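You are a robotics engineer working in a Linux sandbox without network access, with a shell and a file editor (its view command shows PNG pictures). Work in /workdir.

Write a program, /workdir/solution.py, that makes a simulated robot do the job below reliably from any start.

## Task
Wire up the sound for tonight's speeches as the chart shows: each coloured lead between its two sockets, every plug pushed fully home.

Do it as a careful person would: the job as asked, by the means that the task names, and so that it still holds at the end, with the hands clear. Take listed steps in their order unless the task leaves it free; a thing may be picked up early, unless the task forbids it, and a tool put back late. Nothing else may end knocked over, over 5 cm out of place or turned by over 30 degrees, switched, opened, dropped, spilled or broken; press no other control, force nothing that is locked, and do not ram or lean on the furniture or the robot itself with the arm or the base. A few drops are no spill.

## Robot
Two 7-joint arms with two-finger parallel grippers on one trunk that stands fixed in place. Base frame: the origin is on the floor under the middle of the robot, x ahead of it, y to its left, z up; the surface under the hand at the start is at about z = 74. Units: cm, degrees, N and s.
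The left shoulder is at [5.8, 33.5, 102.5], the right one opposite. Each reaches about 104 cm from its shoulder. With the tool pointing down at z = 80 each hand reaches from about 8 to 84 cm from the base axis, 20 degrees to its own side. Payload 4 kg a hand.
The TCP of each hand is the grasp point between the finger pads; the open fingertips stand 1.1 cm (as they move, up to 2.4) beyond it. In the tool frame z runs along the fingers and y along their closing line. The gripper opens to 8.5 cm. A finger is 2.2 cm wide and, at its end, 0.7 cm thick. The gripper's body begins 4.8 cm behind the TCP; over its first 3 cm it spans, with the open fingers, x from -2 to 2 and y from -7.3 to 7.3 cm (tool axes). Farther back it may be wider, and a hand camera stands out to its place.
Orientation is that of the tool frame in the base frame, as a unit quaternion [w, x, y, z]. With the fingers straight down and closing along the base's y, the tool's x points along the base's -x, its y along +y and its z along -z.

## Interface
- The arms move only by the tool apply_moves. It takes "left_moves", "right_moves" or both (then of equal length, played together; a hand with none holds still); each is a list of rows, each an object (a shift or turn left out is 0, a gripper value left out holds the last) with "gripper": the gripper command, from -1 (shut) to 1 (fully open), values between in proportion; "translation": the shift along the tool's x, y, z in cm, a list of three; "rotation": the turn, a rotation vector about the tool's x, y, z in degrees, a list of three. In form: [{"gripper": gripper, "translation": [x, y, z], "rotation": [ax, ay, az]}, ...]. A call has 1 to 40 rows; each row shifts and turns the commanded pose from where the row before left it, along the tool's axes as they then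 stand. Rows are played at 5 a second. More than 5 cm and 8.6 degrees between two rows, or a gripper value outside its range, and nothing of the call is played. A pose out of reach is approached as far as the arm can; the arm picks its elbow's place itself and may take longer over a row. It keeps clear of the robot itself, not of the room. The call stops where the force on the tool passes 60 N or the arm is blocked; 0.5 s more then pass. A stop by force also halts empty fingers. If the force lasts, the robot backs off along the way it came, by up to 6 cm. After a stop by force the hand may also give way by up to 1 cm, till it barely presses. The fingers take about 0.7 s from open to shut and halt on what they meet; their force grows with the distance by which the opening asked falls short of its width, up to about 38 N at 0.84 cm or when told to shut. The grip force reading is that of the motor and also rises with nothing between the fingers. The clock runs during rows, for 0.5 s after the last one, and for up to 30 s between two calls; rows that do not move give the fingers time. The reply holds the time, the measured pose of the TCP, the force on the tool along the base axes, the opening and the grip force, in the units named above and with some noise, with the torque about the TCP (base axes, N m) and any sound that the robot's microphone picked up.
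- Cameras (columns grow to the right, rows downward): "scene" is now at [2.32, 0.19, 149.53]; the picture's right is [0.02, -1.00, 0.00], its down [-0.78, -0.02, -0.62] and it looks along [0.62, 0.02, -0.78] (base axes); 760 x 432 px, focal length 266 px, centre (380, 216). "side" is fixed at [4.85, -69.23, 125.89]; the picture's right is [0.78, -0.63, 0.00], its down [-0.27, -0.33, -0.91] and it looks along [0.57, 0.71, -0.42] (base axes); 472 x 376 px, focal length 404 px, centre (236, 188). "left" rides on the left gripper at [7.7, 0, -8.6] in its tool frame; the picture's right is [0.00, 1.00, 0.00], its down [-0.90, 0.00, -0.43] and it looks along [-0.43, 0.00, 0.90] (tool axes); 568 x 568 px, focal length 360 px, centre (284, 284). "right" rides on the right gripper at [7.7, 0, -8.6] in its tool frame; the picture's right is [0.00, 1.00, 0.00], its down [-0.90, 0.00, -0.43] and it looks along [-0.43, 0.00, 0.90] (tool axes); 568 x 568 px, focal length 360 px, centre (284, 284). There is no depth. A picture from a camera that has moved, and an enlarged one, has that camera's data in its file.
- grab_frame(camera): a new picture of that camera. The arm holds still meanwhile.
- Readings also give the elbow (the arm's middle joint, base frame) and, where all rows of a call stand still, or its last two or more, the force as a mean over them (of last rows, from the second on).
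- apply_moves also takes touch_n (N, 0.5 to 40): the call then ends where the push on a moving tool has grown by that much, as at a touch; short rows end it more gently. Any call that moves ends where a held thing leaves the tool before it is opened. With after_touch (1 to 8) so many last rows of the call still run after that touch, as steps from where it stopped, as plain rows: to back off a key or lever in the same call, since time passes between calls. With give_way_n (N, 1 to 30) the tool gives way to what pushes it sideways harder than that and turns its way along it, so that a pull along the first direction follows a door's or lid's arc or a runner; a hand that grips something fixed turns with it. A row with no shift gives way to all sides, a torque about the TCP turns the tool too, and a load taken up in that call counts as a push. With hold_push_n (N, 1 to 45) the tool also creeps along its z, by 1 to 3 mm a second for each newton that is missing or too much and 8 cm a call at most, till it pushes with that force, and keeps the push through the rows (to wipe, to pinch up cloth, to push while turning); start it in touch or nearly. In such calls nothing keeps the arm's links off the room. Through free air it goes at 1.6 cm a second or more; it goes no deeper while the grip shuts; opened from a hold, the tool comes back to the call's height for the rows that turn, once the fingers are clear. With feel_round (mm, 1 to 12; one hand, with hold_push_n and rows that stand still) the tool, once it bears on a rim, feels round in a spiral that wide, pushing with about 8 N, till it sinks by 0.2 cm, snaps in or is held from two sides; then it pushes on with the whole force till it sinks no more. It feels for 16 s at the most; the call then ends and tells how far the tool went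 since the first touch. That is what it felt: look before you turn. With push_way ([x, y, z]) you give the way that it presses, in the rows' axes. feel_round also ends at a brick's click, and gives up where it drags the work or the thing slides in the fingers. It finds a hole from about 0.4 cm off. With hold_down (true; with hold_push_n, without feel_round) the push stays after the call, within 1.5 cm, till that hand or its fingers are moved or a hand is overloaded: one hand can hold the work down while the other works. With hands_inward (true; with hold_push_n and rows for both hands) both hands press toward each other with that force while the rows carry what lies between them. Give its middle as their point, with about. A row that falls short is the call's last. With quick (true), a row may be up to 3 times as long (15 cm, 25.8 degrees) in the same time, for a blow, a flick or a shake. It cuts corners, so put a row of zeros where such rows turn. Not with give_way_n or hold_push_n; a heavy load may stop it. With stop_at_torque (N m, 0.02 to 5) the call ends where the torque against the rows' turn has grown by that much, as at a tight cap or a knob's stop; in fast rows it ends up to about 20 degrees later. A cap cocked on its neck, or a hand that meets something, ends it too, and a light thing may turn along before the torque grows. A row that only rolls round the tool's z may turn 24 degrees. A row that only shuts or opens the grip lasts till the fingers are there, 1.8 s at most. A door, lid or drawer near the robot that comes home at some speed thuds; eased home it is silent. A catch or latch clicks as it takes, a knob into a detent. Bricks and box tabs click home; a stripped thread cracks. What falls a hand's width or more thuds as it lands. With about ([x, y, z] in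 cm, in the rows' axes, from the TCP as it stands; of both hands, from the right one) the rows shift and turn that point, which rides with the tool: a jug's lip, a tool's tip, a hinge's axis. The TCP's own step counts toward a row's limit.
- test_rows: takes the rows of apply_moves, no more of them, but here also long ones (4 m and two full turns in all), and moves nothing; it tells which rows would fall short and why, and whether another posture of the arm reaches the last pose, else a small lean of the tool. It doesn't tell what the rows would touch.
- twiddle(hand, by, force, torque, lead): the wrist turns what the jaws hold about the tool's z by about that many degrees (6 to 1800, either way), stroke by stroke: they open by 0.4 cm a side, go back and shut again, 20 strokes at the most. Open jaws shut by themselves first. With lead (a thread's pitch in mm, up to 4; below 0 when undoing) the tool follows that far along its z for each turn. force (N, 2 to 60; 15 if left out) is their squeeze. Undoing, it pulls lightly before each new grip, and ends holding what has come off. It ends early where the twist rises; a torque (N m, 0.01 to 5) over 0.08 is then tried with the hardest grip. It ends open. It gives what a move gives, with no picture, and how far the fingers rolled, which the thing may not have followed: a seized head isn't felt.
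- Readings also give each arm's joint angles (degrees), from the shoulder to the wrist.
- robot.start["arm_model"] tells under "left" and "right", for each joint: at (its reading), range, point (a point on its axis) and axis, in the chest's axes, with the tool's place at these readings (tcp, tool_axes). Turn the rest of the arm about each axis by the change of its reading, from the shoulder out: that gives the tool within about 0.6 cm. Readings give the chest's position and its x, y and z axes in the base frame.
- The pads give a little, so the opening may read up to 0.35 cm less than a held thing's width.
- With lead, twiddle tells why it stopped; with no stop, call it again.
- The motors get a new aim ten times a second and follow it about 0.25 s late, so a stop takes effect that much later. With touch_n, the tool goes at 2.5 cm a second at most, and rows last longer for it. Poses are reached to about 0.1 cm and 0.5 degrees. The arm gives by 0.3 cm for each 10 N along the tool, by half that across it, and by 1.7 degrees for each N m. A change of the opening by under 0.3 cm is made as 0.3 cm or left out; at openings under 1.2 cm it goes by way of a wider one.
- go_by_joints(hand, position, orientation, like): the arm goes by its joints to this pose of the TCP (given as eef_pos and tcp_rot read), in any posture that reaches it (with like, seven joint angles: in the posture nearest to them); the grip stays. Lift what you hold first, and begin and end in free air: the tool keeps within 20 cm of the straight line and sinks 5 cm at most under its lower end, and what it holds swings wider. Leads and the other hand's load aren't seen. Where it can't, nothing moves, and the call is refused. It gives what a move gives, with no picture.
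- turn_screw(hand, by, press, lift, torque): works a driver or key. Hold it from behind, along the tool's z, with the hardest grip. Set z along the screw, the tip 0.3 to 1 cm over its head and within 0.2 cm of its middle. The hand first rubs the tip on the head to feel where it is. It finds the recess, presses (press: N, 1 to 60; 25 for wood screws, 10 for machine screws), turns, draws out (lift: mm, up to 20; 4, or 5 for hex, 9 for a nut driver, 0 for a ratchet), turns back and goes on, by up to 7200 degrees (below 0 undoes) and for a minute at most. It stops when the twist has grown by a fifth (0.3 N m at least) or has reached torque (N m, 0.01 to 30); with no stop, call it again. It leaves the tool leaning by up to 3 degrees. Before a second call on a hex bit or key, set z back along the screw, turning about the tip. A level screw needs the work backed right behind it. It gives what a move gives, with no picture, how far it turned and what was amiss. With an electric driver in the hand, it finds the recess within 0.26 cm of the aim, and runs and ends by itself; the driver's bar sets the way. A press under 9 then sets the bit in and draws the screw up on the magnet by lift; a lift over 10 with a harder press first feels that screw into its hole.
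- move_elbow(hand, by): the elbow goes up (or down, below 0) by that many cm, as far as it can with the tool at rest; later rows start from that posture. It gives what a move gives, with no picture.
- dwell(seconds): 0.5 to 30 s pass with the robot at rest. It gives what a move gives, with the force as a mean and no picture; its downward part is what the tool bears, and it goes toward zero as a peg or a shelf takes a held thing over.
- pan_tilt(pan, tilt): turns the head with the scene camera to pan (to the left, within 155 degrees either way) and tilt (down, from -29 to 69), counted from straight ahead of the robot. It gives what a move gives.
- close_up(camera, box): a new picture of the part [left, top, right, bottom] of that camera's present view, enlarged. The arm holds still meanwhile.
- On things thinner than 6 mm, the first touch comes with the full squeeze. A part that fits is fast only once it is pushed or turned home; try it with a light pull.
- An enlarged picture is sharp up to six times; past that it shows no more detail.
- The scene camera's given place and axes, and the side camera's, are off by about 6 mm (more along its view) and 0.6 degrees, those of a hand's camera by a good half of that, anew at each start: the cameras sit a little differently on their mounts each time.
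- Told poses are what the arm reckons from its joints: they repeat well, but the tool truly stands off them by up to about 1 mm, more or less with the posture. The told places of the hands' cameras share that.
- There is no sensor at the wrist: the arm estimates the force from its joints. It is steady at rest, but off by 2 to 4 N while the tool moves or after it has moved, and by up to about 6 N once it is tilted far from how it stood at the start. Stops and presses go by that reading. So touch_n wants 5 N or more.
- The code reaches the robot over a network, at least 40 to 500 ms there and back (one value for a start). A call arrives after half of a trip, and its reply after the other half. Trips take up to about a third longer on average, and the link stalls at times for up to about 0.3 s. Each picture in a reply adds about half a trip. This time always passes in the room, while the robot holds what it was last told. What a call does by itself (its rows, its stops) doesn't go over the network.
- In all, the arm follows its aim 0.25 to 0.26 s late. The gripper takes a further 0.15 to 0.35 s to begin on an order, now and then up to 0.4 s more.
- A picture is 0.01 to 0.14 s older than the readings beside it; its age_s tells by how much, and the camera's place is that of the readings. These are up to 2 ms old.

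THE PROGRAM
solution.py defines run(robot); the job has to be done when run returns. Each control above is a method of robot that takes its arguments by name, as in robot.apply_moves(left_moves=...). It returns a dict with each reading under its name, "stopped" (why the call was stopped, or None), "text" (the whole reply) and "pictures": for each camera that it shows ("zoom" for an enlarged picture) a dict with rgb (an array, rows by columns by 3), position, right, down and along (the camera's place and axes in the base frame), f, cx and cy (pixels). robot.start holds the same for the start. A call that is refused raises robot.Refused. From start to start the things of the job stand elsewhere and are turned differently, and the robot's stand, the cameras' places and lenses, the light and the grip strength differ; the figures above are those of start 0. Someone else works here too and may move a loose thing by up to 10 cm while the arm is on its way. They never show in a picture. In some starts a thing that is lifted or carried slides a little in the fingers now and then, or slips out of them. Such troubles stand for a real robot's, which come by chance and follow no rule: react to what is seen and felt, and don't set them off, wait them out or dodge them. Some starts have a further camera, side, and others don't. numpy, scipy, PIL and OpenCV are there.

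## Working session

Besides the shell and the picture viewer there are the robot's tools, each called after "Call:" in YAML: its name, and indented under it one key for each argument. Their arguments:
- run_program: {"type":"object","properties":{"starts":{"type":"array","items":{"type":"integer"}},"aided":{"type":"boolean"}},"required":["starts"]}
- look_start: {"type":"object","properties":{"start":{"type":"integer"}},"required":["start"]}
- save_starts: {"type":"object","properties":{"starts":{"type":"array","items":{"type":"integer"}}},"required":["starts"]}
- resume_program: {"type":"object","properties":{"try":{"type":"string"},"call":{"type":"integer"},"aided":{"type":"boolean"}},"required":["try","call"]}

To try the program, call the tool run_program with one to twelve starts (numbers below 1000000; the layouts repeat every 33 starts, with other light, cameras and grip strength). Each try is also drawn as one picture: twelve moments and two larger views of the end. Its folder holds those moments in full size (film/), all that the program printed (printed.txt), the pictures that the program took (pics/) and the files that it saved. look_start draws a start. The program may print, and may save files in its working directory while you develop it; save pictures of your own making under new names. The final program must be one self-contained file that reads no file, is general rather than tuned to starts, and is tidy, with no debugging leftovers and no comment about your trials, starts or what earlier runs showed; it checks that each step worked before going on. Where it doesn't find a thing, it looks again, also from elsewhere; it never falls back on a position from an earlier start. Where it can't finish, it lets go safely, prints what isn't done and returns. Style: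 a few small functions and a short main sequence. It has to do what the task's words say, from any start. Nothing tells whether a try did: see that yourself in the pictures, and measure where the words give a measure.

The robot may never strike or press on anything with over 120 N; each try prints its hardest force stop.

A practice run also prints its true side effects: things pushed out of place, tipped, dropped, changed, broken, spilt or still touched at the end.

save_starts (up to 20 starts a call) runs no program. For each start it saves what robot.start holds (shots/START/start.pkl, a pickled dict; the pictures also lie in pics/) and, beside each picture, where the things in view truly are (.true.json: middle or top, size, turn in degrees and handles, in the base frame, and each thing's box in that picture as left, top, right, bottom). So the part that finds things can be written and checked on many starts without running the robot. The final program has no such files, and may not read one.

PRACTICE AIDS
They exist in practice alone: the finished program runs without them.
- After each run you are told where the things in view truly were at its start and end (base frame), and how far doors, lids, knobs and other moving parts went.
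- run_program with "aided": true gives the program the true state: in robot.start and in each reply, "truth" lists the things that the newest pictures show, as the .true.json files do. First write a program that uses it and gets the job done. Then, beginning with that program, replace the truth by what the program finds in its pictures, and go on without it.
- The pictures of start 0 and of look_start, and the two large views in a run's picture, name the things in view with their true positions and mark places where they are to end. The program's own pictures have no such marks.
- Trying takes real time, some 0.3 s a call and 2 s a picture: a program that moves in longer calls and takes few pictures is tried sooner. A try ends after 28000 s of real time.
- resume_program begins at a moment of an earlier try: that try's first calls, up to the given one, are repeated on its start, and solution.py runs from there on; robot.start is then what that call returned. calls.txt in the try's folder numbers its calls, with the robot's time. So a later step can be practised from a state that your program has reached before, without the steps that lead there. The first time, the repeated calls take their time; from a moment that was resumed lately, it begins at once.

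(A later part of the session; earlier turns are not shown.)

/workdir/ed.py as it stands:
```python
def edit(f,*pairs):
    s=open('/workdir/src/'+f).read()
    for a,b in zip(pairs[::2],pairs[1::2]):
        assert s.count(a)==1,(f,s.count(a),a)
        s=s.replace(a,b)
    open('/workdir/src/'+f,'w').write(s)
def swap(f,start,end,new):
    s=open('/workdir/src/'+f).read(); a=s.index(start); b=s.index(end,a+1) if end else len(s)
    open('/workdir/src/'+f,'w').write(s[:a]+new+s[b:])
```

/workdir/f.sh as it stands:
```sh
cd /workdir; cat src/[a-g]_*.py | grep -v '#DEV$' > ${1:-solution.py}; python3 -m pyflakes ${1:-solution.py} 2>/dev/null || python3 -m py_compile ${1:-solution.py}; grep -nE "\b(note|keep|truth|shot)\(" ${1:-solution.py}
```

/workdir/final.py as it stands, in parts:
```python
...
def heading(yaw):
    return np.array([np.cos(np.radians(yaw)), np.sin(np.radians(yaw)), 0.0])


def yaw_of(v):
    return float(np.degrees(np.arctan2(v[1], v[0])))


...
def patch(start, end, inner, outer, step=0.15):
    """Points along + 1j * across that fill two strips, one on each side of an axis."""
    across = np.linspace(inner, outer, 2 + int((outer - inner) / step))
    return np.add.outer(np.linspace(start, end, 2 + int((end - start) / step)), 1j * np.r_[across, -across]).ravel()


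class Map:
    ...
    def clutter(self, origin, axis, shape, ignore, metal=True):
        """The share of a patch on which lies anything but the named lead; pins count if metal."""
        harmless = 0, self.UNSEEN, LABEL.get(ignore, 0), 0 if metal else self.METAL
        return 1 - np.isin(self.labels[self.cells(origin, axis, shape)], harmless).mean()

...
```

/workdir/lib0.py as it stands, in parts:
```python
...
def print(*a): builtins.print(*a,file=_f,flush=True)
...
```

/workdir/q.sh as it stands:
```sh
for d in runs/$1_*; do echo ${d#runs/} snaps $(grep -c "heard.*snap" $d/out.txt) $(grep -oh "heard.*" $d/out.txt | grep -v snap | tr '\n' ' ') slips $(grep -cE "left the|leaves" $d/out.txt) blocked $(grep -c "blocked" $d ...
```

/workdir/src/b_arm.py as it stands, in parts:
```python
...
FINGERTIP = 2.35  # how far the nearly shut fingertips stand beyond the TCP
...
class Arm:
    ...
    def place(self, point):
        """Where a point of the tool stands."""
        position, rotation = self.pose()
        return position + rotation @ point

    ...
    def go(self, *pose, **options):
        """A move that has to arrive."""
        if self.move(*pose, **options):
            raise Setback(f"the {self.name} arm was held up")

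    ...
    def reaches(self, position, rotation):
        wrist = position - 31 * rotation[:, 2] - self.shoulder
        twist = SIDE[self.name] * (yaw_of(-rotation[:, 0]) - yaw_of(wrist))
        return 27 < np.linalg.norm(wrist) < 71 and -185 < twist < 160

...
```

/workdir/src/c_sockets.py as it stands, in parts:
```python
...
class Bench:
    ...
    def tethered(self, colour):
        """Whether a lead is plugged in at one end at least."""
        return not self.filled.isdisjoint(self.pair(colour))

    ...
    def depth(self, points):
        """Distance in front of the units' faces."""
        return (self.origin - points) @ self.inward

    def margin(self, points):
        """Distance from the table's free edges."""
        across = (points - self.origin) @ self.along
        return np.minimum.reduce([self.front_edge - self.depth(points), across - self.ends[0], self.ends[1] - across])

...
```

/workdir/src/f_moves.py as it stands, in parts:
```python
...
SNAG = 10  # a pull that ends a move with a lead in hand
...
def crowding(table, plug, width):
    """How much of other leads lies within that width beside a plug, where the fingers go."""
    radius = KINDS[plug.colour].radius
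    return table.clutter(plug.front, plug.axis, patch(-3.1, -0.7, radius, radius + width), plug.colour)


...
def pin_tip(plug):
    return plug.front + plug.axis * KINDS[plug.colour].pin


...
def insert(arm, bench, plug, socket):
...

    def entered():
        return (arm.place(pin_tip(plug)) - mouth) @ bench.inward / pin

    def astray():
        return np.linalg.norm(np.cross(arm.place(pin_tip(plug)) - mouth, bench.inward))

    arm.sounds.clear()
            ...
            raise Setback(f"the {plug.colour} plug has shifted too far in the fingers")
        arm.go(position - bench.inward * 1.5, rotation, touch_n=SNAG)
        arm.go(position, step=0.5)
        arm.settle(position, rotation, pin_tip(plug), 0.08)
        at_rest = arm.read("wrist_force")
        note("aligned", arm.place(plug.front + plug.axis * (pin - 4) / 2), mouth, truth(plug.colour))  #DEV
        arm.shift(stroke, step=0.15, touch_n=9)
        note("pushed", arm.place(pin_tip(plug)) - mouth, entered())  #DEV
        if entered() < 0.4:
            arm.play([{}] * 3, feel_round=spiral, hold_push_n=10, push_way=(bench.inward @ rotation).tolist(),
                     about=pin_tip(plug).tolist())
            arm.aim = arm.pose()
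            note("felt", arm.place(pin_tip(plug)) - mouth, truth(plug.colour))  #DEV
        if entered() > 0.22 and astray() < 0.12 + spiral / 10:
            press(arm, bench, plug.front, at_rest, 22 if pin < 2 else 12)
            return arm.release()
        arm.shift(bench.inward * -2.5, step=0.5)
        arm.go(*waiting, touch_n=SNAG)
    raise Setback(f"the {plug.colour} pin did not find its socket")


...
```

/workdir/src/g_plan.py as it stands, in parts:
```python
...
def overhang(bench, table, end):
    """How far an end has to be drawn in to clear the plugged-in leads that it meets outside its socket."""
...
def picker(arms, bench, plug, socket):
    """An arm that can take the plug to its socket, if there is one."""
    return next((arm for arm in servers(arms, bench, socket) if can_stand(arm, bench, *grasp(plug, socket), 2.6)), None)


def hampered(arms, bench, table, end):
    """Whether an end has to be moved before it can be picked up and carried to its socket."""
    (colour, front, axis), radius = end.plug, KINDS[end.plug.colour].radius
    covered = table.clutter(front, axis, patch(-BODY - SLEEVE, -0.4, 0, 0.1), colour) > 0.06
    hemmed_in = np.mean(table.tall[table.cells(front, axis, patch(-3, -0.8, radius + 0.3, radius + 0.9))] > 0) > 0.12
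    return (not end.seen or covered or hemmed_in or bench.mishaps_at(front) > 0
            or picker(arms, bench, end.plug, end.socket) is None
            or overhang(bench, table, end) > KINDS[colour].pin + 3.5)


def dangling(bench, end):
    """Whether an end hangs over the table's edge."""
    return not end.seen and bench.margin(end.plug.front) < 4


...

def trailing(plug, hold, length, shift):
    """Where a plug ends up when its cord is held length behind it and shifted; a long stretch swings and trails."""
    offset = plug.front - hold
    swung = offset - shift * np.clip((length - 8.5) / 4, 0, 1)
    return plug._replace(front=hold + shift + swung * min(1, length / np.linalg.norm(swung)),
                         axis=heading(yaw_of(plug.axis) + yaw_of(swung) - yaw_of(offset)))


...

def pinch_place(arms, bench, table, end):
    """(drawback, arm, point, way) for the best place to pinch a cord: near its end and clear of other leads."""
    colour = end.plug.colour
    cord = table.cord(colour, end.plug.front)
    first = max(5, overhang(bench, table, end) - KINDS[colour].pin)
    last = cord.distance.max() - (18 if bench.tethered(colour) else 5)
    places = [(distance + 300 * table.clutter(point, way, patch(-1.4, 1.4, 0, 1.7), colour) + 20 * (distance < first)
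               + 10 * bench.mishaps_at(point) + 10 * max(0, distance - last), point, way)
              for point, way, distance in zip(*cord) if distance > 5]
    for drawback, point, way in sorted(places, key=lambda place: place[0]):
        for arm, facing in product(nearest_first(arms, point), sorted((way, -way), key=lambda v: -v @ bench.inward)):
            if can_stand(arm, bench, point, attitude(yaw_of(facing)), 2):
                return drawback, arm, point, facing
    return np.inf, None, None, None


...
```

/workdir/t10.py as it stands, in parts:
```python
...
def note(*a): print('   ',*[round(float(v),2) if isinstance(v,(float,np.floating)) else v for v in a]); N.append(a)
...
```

```bash
cd /workdir && cat > p.py <<'E'
from ed import *
edit('f_moves.py','''    def entered():
        return (arm.place(pin_tip(plug)) - mouth) @ bench.inward / pin

    def astray():
        return np.linalg.norm(np.cross(arm.place(pin_tip(plug)) - mouth, bench.inward))
''','''    def entered():
        tip = arm.place(pin_tip(plug)) - mouth
        return tip @ bench.inward > 0.15 * (1 + pin) and np.hypot(tip @ bench.along, tip[2]) < 0.12 + spiral / 10
''','        if entered() > 0.22 and astray() < 0.12 + spiral / 10:\n','        if entered():\n','        if entered() < 0.4:\n','        if not entered():\n')
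swap('g_plan.py','def trailing','def pinch_place','''def trailing(plug, hold, length, shift, turn):
    """Where a plug ends up when its cord is held length behind it and moved; a long stretch swings and trails."""
    offset = plug.front - hold
    swung = turn @ offset - shift * np.clip((length - STIFF) / 4, 0, 1)
    return plug._replace(front=hold + shift + swung * min(1, length / np.linalg.norm(swung)),
                         axis=heading(yaw_of(plug.axis) + yaw_of(swung) - yaw_of(offset)))


def relocate(arm, arms, bench, table, end):
    """Move the lead in the hand so that its end comes to lie clear, where and how it can be picked up."""
    plug, cord = end.plug, table.cord(end.plug.colour, end.plug.front)
    hold = np.r_[arm.place(Z * FINGERTIP)[:2], plug.front[2]]
    nearest = np.linalg.norm(cord.points - hold, axis=1).argmin()
    way, length = cord.way[nearest], max(cord.distance[nearest], np.linalg.norm(plug.front - hold))
    yaw = yaw_of(plug.axis) * (end.seen and length < STIFF)
    turn = Rotation.from_euler("z", np.clip(np.clip(yaw, -105, 105) - yaw, -45, 45), degrees=True).as_matrix()
    rotation = turn @ arm.aim[1]
    other = cord.points[cord.distance.argmax()] - bench.inward * 3
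    tether = cord.distance.max() - length - 10
    draw = overhang(bench, table, end)
    following = np.maximum(0, 1 - abs(cord.distance - length) / 35)
    margins = bench.margin(cord.points)
    berth = np.minimum(margins, np.clip(margins - 3, 4, 11))  # a cord that nears the edge may push another over it

    def cost(shift):
        moved, goal = trailing(plug, hold, length, shift, turn), hold + shift
        shortfalls = (10 - bench.depth(moved.front), (14 if dangling(bench, end) else 5) - bench.margin(moved.front),
                      9 - bench.depth(goal), max(berth - bench.margin(cord.points + np.outer(following, shift))),
                      draw and draw - (plug.front - moved.front) @ plug.axis)
        return (70 * table.clutter(moved.front, moved.axis, patch(-4.5, 2.5, 0, 2.5, 0.3), plug.colour, metal=False)
                + 40 * crowding(table, moved, 1.3) + 3 * np.maximum(shortfalls, 0).sum()
                + 20 * (picker(arms, bench, moved, end.socket) is None) + 100 * (not arm.reaches(goal, rotation))
                + 0.5 * np.linalg.norm(shift) + 0.4 * (length > 4) * max(0, shift @ way)
                + 0.2 * np.linalg.norm(moved.front - bench.sockets[end.socket])
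                + (10 if bench.tethered(plug.colour) else 0.1) * max(0, np.linalg.norm(other - goal) - tether))

    shift = min((heading(bearing) * far for bearing in range(0, 360, 15) for far in (4, 6, 8, 11, 14, 18, 23)), key=cost)
    note("relocate", arm.name, hold, length, shift, cost(shift), trailing(plug, hold, length, shift, turn).front)  #DEV
    if dangling(bench, end):
        arm.go(arm.aim[0] + Z * 5, touch_n=SNAG)
    lifted = arm.aim[0] + Z * 2.5
    arm.go(lifted + way * min(0.0, shift @ way) / 2, touch_n=SNAG)
    arm.go(lifted + shift - bench.inward * max(0.0, 8 - bench.depth(lifted + shift)), rotation, touch_n=SNAG)


''')
edit('g_plan.py','''picked up

def trailing''','''picked up

STIFF = 8.5  # so much of a lead's end follows the fingers without bending


def trailing''','    shift = min((heading(bearing) * far for bearing in range(0, 360, 15) for far in (4, 6, 8, 11, 14, 18, 23)), key=cost)','    shift = min((heading(angle) * far for angle in range(0, 360, 15) for far in (4, 6, 8, 11, 14, 18, 23)), key=cost)')
E
python3 p.py; sh b.sh; python3 t10.py 023_start909035:548:584 | cut -c1-150; python3 -c "
import random; random.seed(6)
print([33*random.randrange(10,30000)+l for l in (18,22,23,24,25,26,27,28,30,31,21)])"
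```

```text
023_start909035 548 4 green True True 0.0 [0]
    free 5.26 [56.5  8.7 74.5]
    relocate left [56.5  8.7 74.5] 5.65 [ 3.5 -2.   0. ] 4.26 [58.5 12.2 74.5]
023_start909035 584 4 green True True 0.0 [0]
    free 5.52 [56.7 11.2 74.5]
    relocate left [56.7 11.2 74.5] 5.87 [-0. -4.  0.] 5.51 [52.9 11.8 74.5]
[858216, 620818, 889142, 87474, 524824, 824564, 283233, 40156, 822, 157771, 717078]
```

Call:
run_program:
  starts: [909035,858216,620818,889142,87474,524824,824564,283233,40156,822,157771,717078]
  aided: false

```text
start 909035: the program ran to its end; ended at 1040 s after 679 calls; force stops 0; side effects: none; picture: runs/024_start909035/film.png
truly, at the start (base frame, cm): white lead middle [66.6, 30.1, 74.3]; white plug middle [67.1, 49.4, 74.6], turned 178.0 degrees; white plug middle [65.9, 10.9, 74.6], turned -1.0 degrees; yellow lead middle [56.1, -8.7, 74.3]; yellow plug middle [56.8, 11.4, 74.7], turned -174.0 degrees; yellow plug middle [56.1, -28.9, 74.7], turned 7.0 degrees; red lead middle [60.2, 18.4, 74.3]; red plug middle [58.2, 41.6, 74.7], turned -176.0 degrees; red plug middle [62.0, -4.8, 74.7], turned 5.0 degrees; green lead middle [57.0, -6.5, 74.3]; green plug middle [50.3, 22.0, 74.6], turned -8.0 degrees; green plug middle [63.6, -35.6, 74.6], turned -169.0 degrees; blue lead middle [44.7, 3.4, 74.3]; blue plug middle [44.1, 30.8, 74.6], turned -180.0 degrees; blue plug middle [45.0, -24.1, 74.6], turned 1.0 degrees
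truly, at the end (base frame, cm): white lead middle [57.8, 40.2, 75.6]; white plug middle [68.0, 45.5, 77.1], turned -80.0 degrees; white plug middle [68.0, 35.0, 77.2], turned -89.0 degrees; yellow lead middle [58.2, 21.1, 75.6]; yellow plug middle [69.0, 28.0, 77.2], turned 89.0 degrees; yellow plug middle [69.0, 17.5, 77.2], turned -92.0 degrees; red lead middle [56.9, -2.7, 75.6]; red plug middle [69.0, 5.5, 77.2], turned 89.0 degrees; red plug middle [69.0, -13.0, 77.2], turned 91.0 degrees; green lead middle [55.3, -8.9, 75.3]; green plug middle [68.2, 11.5, 77.2], turned -90.0 degrees; green plug middle [68.2, -24.8, 77.2], turned -90.0 degrees; blue lead middle [55.9, -14.4, 75.4]; blue plug middle [68.2, -0.5, 77.2], turned -85.0 degrees; blue plug middle [68.2, -31.2, 77.2], turned 95.0 degrees
Setback: something lies under the fingers.
Setback: something lies under the fingers.
All five leads are wired as the chart shows, every plug fully home.

start 858216: the program ran to its end; ended at 971 s after 627 calls; force stops 0; side effects: none; picture: runs/024_start858216/film.png
truly, at the start (base frame, cm): white lead middle [61.9, 26.1, 74.3]; white plug middle [60.5, 45.3, 74.6], turned -177.0 degrees; white plug middle [63.0, 6.8, 74.6], turned 4.0 degrees; yellow lead middle [64.3, 3.9, 74.3]; yellow plug middle [65.5, 24.2, 74.7], turned 177.0 degrees; yellow plug middle [63.8, -16.4, 74.7], turned -2.0 degrees; red lead middle [53.4, 18.2, 74.4]; red plug middle [52.6, 41.4, 74.7], turned 0.0 degrees; red plug middle [50.9, -4.8, 74.7], turned 167.0 degrees; green lead middle [53.6, 1.2, 74.2]; green plug middle [50.0, 31.5, 74.6], turned 8.0 degrees; green plug middle [57.4, -29.0, 74.6], turned -174.0 degrees; blue lead middle [43.9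, -1.1, 74.3]; blue plug middle [42.6, 26.4, 74.6], turned -178.0 degrees; blue plug middle [44.9, -28.5, 74.6], turned 3.0 degrees
truly, at the end (base frame, cm): white lead middle [58.1, 38.9, 75.6]; white plug middle [68.0, 45.5, 77.2], turned -86.0 degrees; white plug middle [68.0, 35.0, 77.2], turned -89.0 degrees; yellow lead middle [57.9, 22.1, 75.6]; yellow plug middle [69.0, 28.0, 77.2], turned -89.0 degrees; yellow plug middle [69.0, 17.5, 77.2], turned -90.0 degrees; red lead middle [56.8, -4.1, 75.5]; red plug middle [69.0, 5.5, 77.2], turned 90.0 degrees; red plug middle [69.0, -13.0, 77.2], turned 90.0 degrees; green lead middle [54.9, -7.6, 75.1]; green plug middle [68.2, 11.5, 77.2], turned 89.0 degrees; green plug middle [68.2, -24.8, 77.2], turned 93.0 degrees; blue lead middle [55.7, -15.5, 75.4]; blue plug middle [68.2, -0.5, 77.2], turned -61.0 degrees; blue plug middle [68.2, -31.2, 77.2], turned 93.0 degrees
All five leads are wired as the chart shows, every plug fully home.

start 620818: the program ran to its end; ended at 1293 s after 680 calls; force stops 0; side effects: none; picture: runs/024_start620818/film.png
truly, at the start (base frame, cm): white lead middle [60.4, 18.7, 74.3]; white plug middle [58.6, 37.9, 74.6], turned -176.0 degrees; white plug middle [62.0, -0.5, 74.6], turned 6.0 degrees; yellow lead middle [54.9, -2.7, 74.3]; yellow plug middle [55.4, 17.6, 74.7], turned 179.0 degrees; yellow plug middle [55.0, -23.0, 74.7], turned 0.0 degrees; red lead middle [52.6, 8.7, 74.3]; red plug middle [50.5, 31.9, 74.7], turned -175.0 degrees; red plug middle [54.0, -14.5, 74.7], turned 3.0 degrees; green lead middle [50.1, -13.3, 74.2]; green plug middle [46.0, 16.9, 74.6], turned 9.0 degrees; green plug middle [54.6, -43.5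, 74.6], turned -172.0 degrees; blue lead middle [42.6, 5.6, 74.3]; blue plug middle [45.1, 32.9, 74.6], turned 174.0 degrees; blue plug middle [39.8, -21.8, 74.6], turned -5.0 degrees
truly, at the end (base frame, cm): white lead middle [53.4, 32.8, 76.4]; white plug middle [62.9, 35.5, 77.2], turned -90.0 degrees; white plug middle [63.0, 25.0, 77.2], turned 90.0 degrees; yellow lead middle [53.4, 13.5, 75.4]; yellow plug middle [64.0, 18.0, 77.2], turned 88.0 degrees; yellow plug middle [64.0, 7.5, 77.2], turned 93.0 degrees; red lead middle [51.9, -14.1, 75.6]; red plug middle [64.0, -4.5, 77.2], turned -90.0 degrees; red plug middle [64.0, -23.0, 77.2], turned -90.0 degrees; green lead middle [49.8, -16.1, 75.1]; green plug middle [63.2, 1.5, 77.2], turned -86.0 degrees; green plug middle [63.2, -34.8, 77.2], turned -90.0 degrees; blue lead middle [50.7, -26.4, 75.4]; blue plug middle [63.2, -10.5, 77.2], turned -89.0 degrees; blue plug middle [63.2, -41.2, 77.2], turned -92.0 degrees
Setback: something lies under the fingers.
Setback: something lies under the fingers.
Setback: something lies under the fingers.
All five leads are wired as the chart shows, every plug fully home.

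start 889142: the program ran to its end; ended at 979 s after 613 calls; force stops 0; side effects: none; picture: runs/024_start889142/film.png
truly, at the start (base frame, cm): white lead middle [51.3, 21.8, 74.3]; white plug middle [50.3, 41.1, 74.6], turned -178.0 degrees; white plug middle [52.1, 2.6, 74.6], turned 3.0 degrees; yellow lead middle [50.3, -5.3, 74.3]; yellow plug middle [50.9, 15.0, 74.7], turned 179.0 degrees; yellow plug middle [50.0, -25.6, 74.7], turned 1.0 degrees; red lead middle [46.3, 8.3, 74.4]; red plug middle [45.4, 31.1, 74.7], turned 170.0 degrees; red plug middle [53.3, -13.8, 74.7], turned 21.0 degrees; green lead middle [46.4, -6.5, 74.3]; green plug middle [50.1, 23.5, 74.6], turned -7.0 degrees; green plug middle [45.5, -36.8, 74.6], turned 174.0 degrees; blue lead middle [43.1, 13.9, 74.3]; blue plug middle [42.8, 41.4, 74.6], turned 180.0 degrees; blue plug middle [43.1, -13.6, 74.6], turned 1.0 degrees
truly, at the end (base frame, cm): white lead middle [47.9, 36.3, 75.7]; white plug middle [58.0, 40.5, 77.2], turned -88.0 degrees; white plug middle [58.0, 30.0, 77.2], turned -89.0 degrees; yellow lead middle [49.3, 14.4, 75.8]; yellow plug middle [59.0, 23.0, 77.2], turned 89.0 degrees; yellow plug middle [59.0, 12.5, 77.2], turned -90.0 degrees; red lead middle [47.5, -10.4, 75.5]; red plug middle [59.0, 0.5, 77.2], turned -90.0 degrees; red plug middle [59.0, -18.0, 77.2], turned -90.0 degrees; green lead middle [44.9, -12.4, 75.1]; green plug middle [58.2, 6.5, 77.2], turned 92.0 degrees; green plug middle [58.2, -29.8, 77.2], turned 91.0 degrees; blue lead middle [46.0, -20.6, 75.5]; blue plug middle [58.2, -5.5, 77.2], turned 90.0 degrees; blue plug middle [58.2, -36.2, 77.2], turned 90.0 degrees
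All five leads are wired as the chart shows, every plug fully home.

start 87474: the program ran to its end; ended at 946 s after 623 calls; force stops 0; side effects: none; picture: runs/024_start87474/film.png
truly, at the start (base frame, cm): white lead middle [60.6, 12.0, 74.3]; white plug middle [59.2, 31.2, 74.6], turned -177.0 degrees; white plug middle [61.7, -7.3, 74.6], turned 4.0 degrees; yellow lead middle [58.0, -6.7, 74.3]; yellow plug middle [60.0, 13.5, 74.7], turned 176.0 degrees; yellow plug middle [57.7, -26.9, 74.7], turned -1.0 degrees; red lead middle [59.0, 0.7, 74.4]; red plug middle [54.6, 23.5, 74.7], turned -173.0 degrees; red plug middle [63.0, -22.2, 74.7], turned 11.0 degrees; green lead middle [51.4, 4.2, 74.2]; green plug middle [49.7, 34.7, 74.6], turned 4.0 degrees; green plug middle [53.3, -26.2, 74.6], turned -177.0 degrees; blue lead middle [44.6, -10.4, 74.3]; blue plug middle [45.8, 17.1, 74.6], turned 176.0 degrees; blue plug middle [43.0, -37.9, 74.6], turned -2.0 degrees
truly, at the end (base frame, cm): white lead middle [58.7, 32.7, 75.6]; white plug middle [68.0, 35.5, 77.2], turned 85.0 degrees; white plug middle [68.0, 25.0, 77.2], turned 64.0 degrees; yellow lead middle [58.2, 10.8, 75.6]; yellow plug middle [69.0, 18.0, 77.2], turned -90.0 degrees; yellow plug middle [69.0, 7.5, 77.2], turned -90.0 degrees; red lead middle [56.8, -13.3, 75.7]; red plug middle [69.0, -4.5, 77.2], turned -90.0 degrees; red plug middle [69.0, -23.0, 77.2], turned -90.0 degrees; green lead middle [55.4, -15.0, 75.2]; green plug middle [68.2, 1.5, 77.2], turned -93.0 degrees; green plug middle [68.2, -34.8, 77.2], turned -92.0 degrees; blue lead middle [55.6, -25.8, 75.4]; blue plug middle [68.2, -10.5, 77.2], turned -89.0 degrees; blue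 plug middle [68.2, -41.2, 77.2], turned 96.0 degrees
All five leads are wired as the chart shows, every plug fully home.

start 524824: the program ran to its end; ended at 976 s after 614 calls; force stops 0; side effects: none; picture: runs/024_start524824/film.png
truly, at the start (base frame, cm): white lead middle [60.2, 20.3, 74.3]; white plug middle [58.3, 39.4, 74.6], turned -175.0 degrees; white plug middle [62.0, 1.1, 74.6], turned 6.0 degrees; yellow lead middle [55.8, -9.0, 74.3]; yellow plug middle [56.6, 11.3, 74.7], turned 178.0 degrees; yellow plug middle [55.6, -29.3, 74.7], turned -1.0 degrees; red lead middle [60.7, 6.1, 74.4]; red plug middle [62.6, 29.2, 74.7], turned 173.0 degrees; red plug middle [61.0, -17.2, 74.7], turned 0.0 degrees; green lead middle [47.3, 0.6, 74.2]; green plug middle [50.6, 30.9, 74.6], turned -178.0 degrees; green plug middle [44.2, -29.7, 74.6], turned -5.0 degrees; blue lead middle [49.5, 12.0, 74.3]; blue plug middle [44.2, 38.9, 74.6], turned 9.0 degrees; blue plug middle [53.3, -15.2, 74.6], turned -171.0 degrees
truly, at the end (base frame, cm): white lead middle [57.8, 35.1, 75.6]; white plug middle [68.0, 40.5, 77.2], turned 88.0 degrees; white plug middle [67.9, 29.9, 77.2], turned 120.0 degrees; yellow lead middle [58.0, 17.1, 75.6]; yellow plug middle [69.0, 23.0, 77.2], turned 89.0 degrees; yellow plug middle [69.0, 12.5, 77.2], turned -91.0 degrees; red lead middle [57.0, -9.5, 75.5]; red plug middle [69.0, 0.5, 77.2], turned 89.0 degrees; red plug middle [69.0, -18.0, 77.2], turned 91.0 degrees; green lead middle [54.9, -12.1, 75.1]; green plug middle [68.2, 6.5, 77.2], turned -88.0 degrees; green plug middle [68.2, -29.8, 77.2], turned -97.0 degrees; blue lead middle [55.5, -20.7, 75.4]; blue plug middle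 [68.2, -5.5, 77.2], turned -90.0 degrees; blue plug middle [68.2, -36.2, 77.2], turned -91.0 degrees
Setback: the fingers did not close on the blue plug alone.
All five leads are wired as the chart shows, every plug fully home.

start 824564: the program ran to its end; ended at 1011 s after 677 calls; force stops 0; side effects: none; picture: runs/024_start824564/film.png
truly, at the start (base frame, cm): white lead middle [62.9, 12.3, 74.3]; white plug middle [61.8, 31.5, 74.6], turned -177.0 degrees; white plug middle [63.9, -7.0, 74.6], turned -1.0 degrees; yellow lead middle [63.2, -8.1, 74.3]; yellow plug middle [65.1, 12.1, 74.7], turned 175.0 degrees; yellow plug middle [62.0, -28.4, 74.7], turned -4.0 degrees; red lead middle [58.0, -2.2, 74.3]; red plug middle [59.6, 21.1, 74.7], turned 175.0 degrees; red plug middle [56.1, -25.4, 74.7], turned -4.0 degrees; green lead middle [51.2, -4.0, 74.2]; green plug middle [51.6, 26.5, 74.6], turned 0.0 degrees; green plug middle [51.1, -34.5, 74.6], turned 179.0 degrees; blue lead middle [45.9, -7.6, 74.3]; blue plug middle [46.1, 19.9, 74.6], turned 179.0 degrees; blue plug middle [45.3, -35.1, 74.6], turned 0.0 degrees
truly, at the end (base frame, cm): white lead middle [58.2, 32.1, 75.7]; white plug middle [68.0, 35.5, 77.2], turned 87.0 degrees; white plug middle [68.0, 25.0, 77.2], turned 89.0 degrees; yellow lead middle [57.9, 12.7, 75.8]; yellow plug middle [69.0, 18.0, 77.2], turned 90.0 degrees; yellow plug middle [69.0, 7.5, 77.2], turned 90.0 degrees; red lead middle [56.8, -14.0, 75.5]; red plug middle [69.0, -4.5, 77.2], turned -90.0 degrees; red plug middle [69.0, -23.0, 77.2], turned -90.0 degrees; green lead middle [54.9, -17.5, 75.1]; green plug middle [68.2, 1.5, 77.2], turned 90.0 degrees; green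 plug middle [68.2, -34.8, 77.2], turned 93.0 degrees; blue lead middle [55.7, -25.5, 75.5]; blue plug middle [68.2, -10.5, 77.2], turned -86.0 degrees; blue plug middle [68.2, -41.2, 77.2], turned 102.0 degrees
Setback: something lies under the fingers.
All five leads are wired as the chart shows, every plug fully home.

start 283233: the program ran to its end; ended at 833 s after 537 calls; force stops 0; side effects: none; picture: runs/024_start283233/film.png
truly, at the start (base frame, cm): white lead middle [53.5, 1.0, 74.3]; white plug middle [51.8, 20.2, 74.6], turned -176.0 degrees; white plug middle [55.0, -18.2, 74.6], turned 5.0 degrees; yellow lead middle [51.8, -17.3, 74.3]; yellow plug middle [49.0, 2.8, 74.7], turned -175.0 degrees; yellow plug middle [55.0, -37.4, 74.7], turned 9.0 degrees; red lead middle [44.3, -0.2, 74.3]; red plug middle [45.5, 23.1, 74.7], turned 176.0 degrees; red plug middle [42.9, -23.4, 74.7], turned -3.0 degrees; green lead middle [38.7, -17.9, 74.2]; green plug middle [41.9, 12.4, 74.6], turned -5.0 degrees; green plug middle [35.9, -48.3, 74.6], turned 174.0 degrees; blue lead middle [45.2, -15.4, 74.3]; blue plug middle [49.3, 11.8, 74.6], turned 170.0 degrees; blue plug middle [40.8, -42.5, 74.6], turned -8.0 degrees
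truly, at the end (base frame, cm): white lead middle [48.1, 24.1, 75.6]; white plug middle [58.0, 30.5, 77.2], turned 85.0 degrees; white plug middle [58.0, 20.0, 77.2], turned -50.0 degrees; yellow lead middle [48.0, 7.0, 75.6]; yellow plug middle [59.0, 13.0, 77.2], turned 90.0 degrees; yellow plug middle [59.0, 2.5, 77.2], turned 93.0 degrees; red lead middle [46.8, -18.2, 75.6]; red plug middle [59.0, -9.5, 77.2], turned 90.0 degrees; red plug middle [59.0, -28.0, 77.2], turned 91.0 degrees; green lead middle [44.8, -22.0, 75.2]; green plug middle [58.2, -3.5, 77.2], turned -93.0 degrees; green plug middle [58.2, -39.8, 77.2], turned -93.0 degrees; blue lead middle [45.9, -31.8, 75.2]; blue plug middle [58.2, -15.5, 77.2], turned -90.0 degrees; blue plug middle [58.2, -46.2, 77.2], turned -155.0 degrees
All five leads are wired as the chart shows, every plug fully home.

start 40156: the program ran to its end; ended at 1062 s after 638 calls; force stops 0; side effects: none; picture: runs/024_start40156/film.png
truly, at the start (base frame, cm): white lead middle [46.2, 10.3, 74.5]; white plug middle [52.4, 28.5, 74.6], turned 160.0 degrees; white plug middle [42.1, -8.4, 74.6], turned -6.0 degrees; yellow lead middle [43.1, -2.2, 74.3]; yellow plug middle [42.2, 18.1, 74.7], turned -177.0 degrees; yellow plug middle [44.1, -22.5, 74.7], turned 1.0 degrees; red lead middle [51.7, 15.9, 74.3]; red plug middle [49.7, 39.2, 74.7], turned -177.0 degrees; red plug middle [53.4, -7.3, 74.7], turned 5.0 degrees; green lead middle [46.5, -0.5, 74.2]; green plug middle [47.2, 28.8, 74.6], turned -22.0 degrees; green plug middle [44.9, -30.1, 74.6], turned 164.0 degrees; blue lead middle [34.7, 0.6, 74.3]; blue plug middle [35.7, 28.1, 74.6], turned 177.0 degrees; blue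 plug middle [33.4, -26.9, 74.6], turned -2.0 degrees
truly, at the end (base frame, cm): white lead middle [47.8, 35.4, 75.7]; white plug middle [58.0, 40.5, 77.2], turned 89.0 degrees; white plug middle [58.0, 30.0, 77.2], turned 83.0 degrees; yellow lead middle [47.8, 17.6, 75.6]; yellow plug middle [59.0, 23.0, 77.2], turned 85.0 degrees; yellow plug middle [59.0, 12.5, 77.2], turned -90.0 degrees; red lead middle [46.9, -8.3, 75.6]; red plug middle [59.0, 0.5, 77.2], turned -88.0 degrees; red plug middle [59.0, -18.0, 77.2], turned 96.0 degrees; green lead middle [45.3, -13.7, 75.2]; green plug middle [58.2, 6.5, 77.2], turned 89.0 degrees; green plug middle [58.2, -29.8, 77.2], turned 92.0 degrees; blue lead middle [45.9, -19.4, 75.4]; blue plug middle [58.2, -5.5, 77.2], turned 76.0 degrees; blue plug middle [58.2, -36.2, 77.2], turned 92.0 degrees
Setback: something lies under the fingers.
All five leads are wired as the chart shows, every plug fully home.

start 822: the program ran to its end; ended at 1114 s after 620 calls; force stops 0; side effects: none; picture: runs/024_start822/film.png
truly, at the start (base frame, cm): white lead middle [61.3, 12.8, 74.3]; white plug middle [57.2, 31.6, 74.6], turned -161.0 degrees; white plug middle [65.1, -6.1, 74.6], turned 12.0 degrees; yellow lead middle [59.2, -0.2, 74.5]; yellow plug middle [54.3, 19.5, 74.7], turned 16.0 degrees; yellow plug middle [62.3, -20.2, 74.7], turned -171.0 degrees; red lead middle [51.6, 15.2, 74.3]; red plug middle [51.8, 38.5, 74.7], turned 179.0 degrees; red plug middle [51.2, -8.1, 74.7], turned 0.0 degrees; green lead middle [57.4, 10.5, 74.2]; green plug middle [58.8, 40.9, 74.6], turned -2.0 degrees; green plug middle [56.3, -20.0, 74.6], turned 177.0 degrees; blue lead middle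 [43.4, 15.3, 74.3]; blue plug middle [43.2, 42.8, 74.6], turned 180.0 degrees; blue plug middle [43.3, -12.2, 74.6], turned 1.0 degrees
truly, at the end (base frame, cm): white lead middle [57.9, 35.8, 75.7]; white plug middle [68.0, 40.5, 77.2], turned 89.0 degrees; white plug middle [68.0, 30.0, 77.2], turned 90.0 degrees; yellow lead middle [57.8, 17.6, 75.8]; yellow plug middle [69.0, 23.0, 77.2], turned -90.0 degrees; yellow plug middle [69.0, 12.5, 77.2], turned -90.0 degrees; red lead middle [57.0, -8.0, 75.8]; red plug middle [69.0, 0.5, 77.2], turned 90.0 degrees; red plug middle [69.0, -18.0, 77.2], turned 90.0 degrees; green lead middle [55.4, -13.7, 75.2]; green plug middle [68.2, 6.5, 77.2], turned -85.0 degrees; green plug middle [68.2, -29.8, 77.2], turned -95.0 degrees; blue lead middle [55.8, -19.4, 75.4]; blue plug middle [68.2, -5.5, 77.2], turned -80.0 degrees; blue plug middle [68.2, -36.2, 77.2], turned 93.0 degrees
Setback: something lies under the fingers.
All five leads are wired as the chart shows, every plug fully home.

start 157771: the program ran to its end; ended at 1250 s after 635 calls; force stops 0; side effects: none; picture: runs/024_start157771/film.png
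truly, at the start (base frame, cm): white lead middle [59.6, 18.5, 74.3]; white plug middle [59.1, 37.7, 74.6], turned 2.0 degrees; white plug middle [59.1, -0.8, 74.6], turned 176.0 degrees; yellow lead middle [55.8, -2.7, 74.3]; yellow plug middle [56.8, 17.6, 74.7], turned 177.0 degrees; yellow plug middle [55.3, -23.0, 74.7], turned -2.0 degrees; red lead middle [55.0, 14.6, 74.3]; red plug middle [55.3, 37.9, 74.7], turned 179.0 degrees; red plug middle [54.5, -8.7, 74.7], turned 0.0 degrees; green lead middle [60.2, -5.7, 74.2]; green plug middle [65.9, 24.3, 74.6], turned -10.0 degrees; green plug middle [54.6, -35.7, 74.6], turned 169.0 degrees; blue lead middle [51.4, 12.6, 74.3]; blue plug middle [51.2, 40.1, 74.6], turned 180.0 degrees; blue plug middle [51.3, -14.9, 74.6], turned 1.0 degrees
truly, at the end (base frame, cm): white lead middle [58.2, 38.8, 75.6]; white plug middle [68.0, 45.5, 77.2], turned -87.0 degrees; white plug middle [68.0, 35.0, 77.2], turned -91.0 degrees; yellow lead middle [57.9, 22.1, 75.6]; yellow plug middle [69.0, 28.0, 77.2], turned -84.0 degrees; yellow plug middle [69.0, 17.5, 77.2], turned -92.0 degrees; red lead middle [57.0, -2.2, 75.5]; red plug middle [69.0, 5.5, 77.2], turned -89.0 degrees; red plug middle [69.0, -13.0, 77.2], turned -97.0 degrees; green lead middle [55.4, -8.9, 75.2]; green plug middle [68.2, 11.5, 77.2], turned -94.0 degrees; green plug middle [68.2, -24.8, 77.2], turned -92.0 degrees; blue lead middle [55.8, -14.6, 75.3]; blue plug middle [68.2, -0.5, 77.2], turned -87.0 degrees; blue plug middle [68.2, -31.2, 77.2], turned 92.0 degrees
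All five leads are wired as the chart shows, every plug fully home.

start 717078: the program ran to its end; ended at 973 s after 670 calls; force stops 0; side effects: none; picture: runs/024_start717078/film.png
truly, at the start (base frame, cm): white lead middle [41.4, 15.3, 74.5]; white plug middle [46.7, 32.6, 74.6], turned -4.0 degrees; white plug middle [27.5, 6.9, 73.1], turned 158.0 degrees; yellow lead middle [47.4, -6.3, 74.5]; yellow plug middle [37.5, 9.8, 75.3], turned -61.0 degrees; yellow plug middle [43.2, -23.3, 75.1], turned 74.0 degrees; red lead middle [47.8, 7.2, 74.5]; red plug middle [50.1, 29.8, 74.7], turned -6.0 degrees; red plug middle [36.3, -11.3, 74.7], turned 127.0 degrees; green lead middle [45.3, -8.4, 74.2]; green plug middle [41.7, 21.9, 74.6], turned 7.0 degrees; green plug middle [49.1, -38.7, 74.6], turned -174.0 degrees; blue lead middle [39.4, 0.8, 74.3]; blue plug middle [35.9, 28.0, 74.6], turned -173.0 degrees; blue plug middle [42.7, -26.5, 74.6], turned 9.0 degrees
truly, at the end (base frame, cm): white lead middle [47.8, 40.2, 75.8]; white plug middle [58.0, 45.5, 77.2], turned 90.0 degrees; white plug middle [58.0, 35.0, 77.2], turned 90.0 degrees; yellow lead middle [48.2, 21.3, 76.0]; yellow plug middle [59.0, 28.0, 77.2], turned -90.0 degrees; yellow plug middle [59.0, 17.5, 77.2], turned -90.0 degrees; red lead middle [46.9, -3.3, 75.6]; red plug middle [59.0, 5.5, 77.2], turned 90.0 degrees; red plug middle [59.0, -13.0, 77.2], turned 90.0 degrees; green lead middle [44.7, -6.6, 75.2]; green plug middle [58.2, 11.5, 77.2], turned 85.0 degrees; green plug middle [58.2, -24.8, 77.2], turned 98.0 degrees; blue lead middle [45.7, -15.6, 75.3]; blue plug middle [58.2, -0.5, 77.2], turned -89.0 degrees; blue plug middle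 [58.2, -31.2, 77.2], turned 103.0 degrees
All five leads are wired as the chart shows, every plug fully home.
```

```bash
cd /workdir; sh q.sh 024
```

```text
024_start157771 snaps 10 slips 0 blocked 0 sleeve 4 tasks 13 maxgap 0.01
024_start283233 snaps 10 slips 0 blocked 0 sleeve 2 tasks 11 maxgap 0.01
024_start40156 snaps 10 slips 0 blocked 0 sleeve 4 tasks 13 maxgap 0.0
024_start524824 snaps 10 slips 0 blocked 0 sleeve 3 tasks 13 maxgap 0.02
024_start620818 snaps 10 slips 0 blocked 0 sleeve 4 tasks 17 maxgap 0.02
024_start717078 snaps 10 slips 0 blocked 0 sleeve 5 tasks 14 maxgap 0.02
024_start822 snaps 10 slips 0 blocked 0 sleeve 4 tasks 12 maxgap 0.01
024_start824564 snaps 10 slips 0 blocked 0 sleeve 4 tasks 16 maxgap 0.01
024_start858216 snaps 10 slips 0 blocked 0 sleeve 4 tasks 14 maxgap 0.01
024_start87474 snaps 10 slips 0 blocked 0 sleeve 4 tasks 13 maxgap 0.01
024_start889142 snaps 10 slips 0 blocked 0 sleeve 3 tasks 13 maxgap 0.01
024_start909035 snaps 10 slips 0 blocked 0 sleeve 2 tasks 18 maxgap 0.03
```

```bash
cd /workdir && sh f.sh && wc solution.py && awk 'length>120' solution.py | wc -l && sed -n 1,420p solution.py
```

```text
(no output)
```

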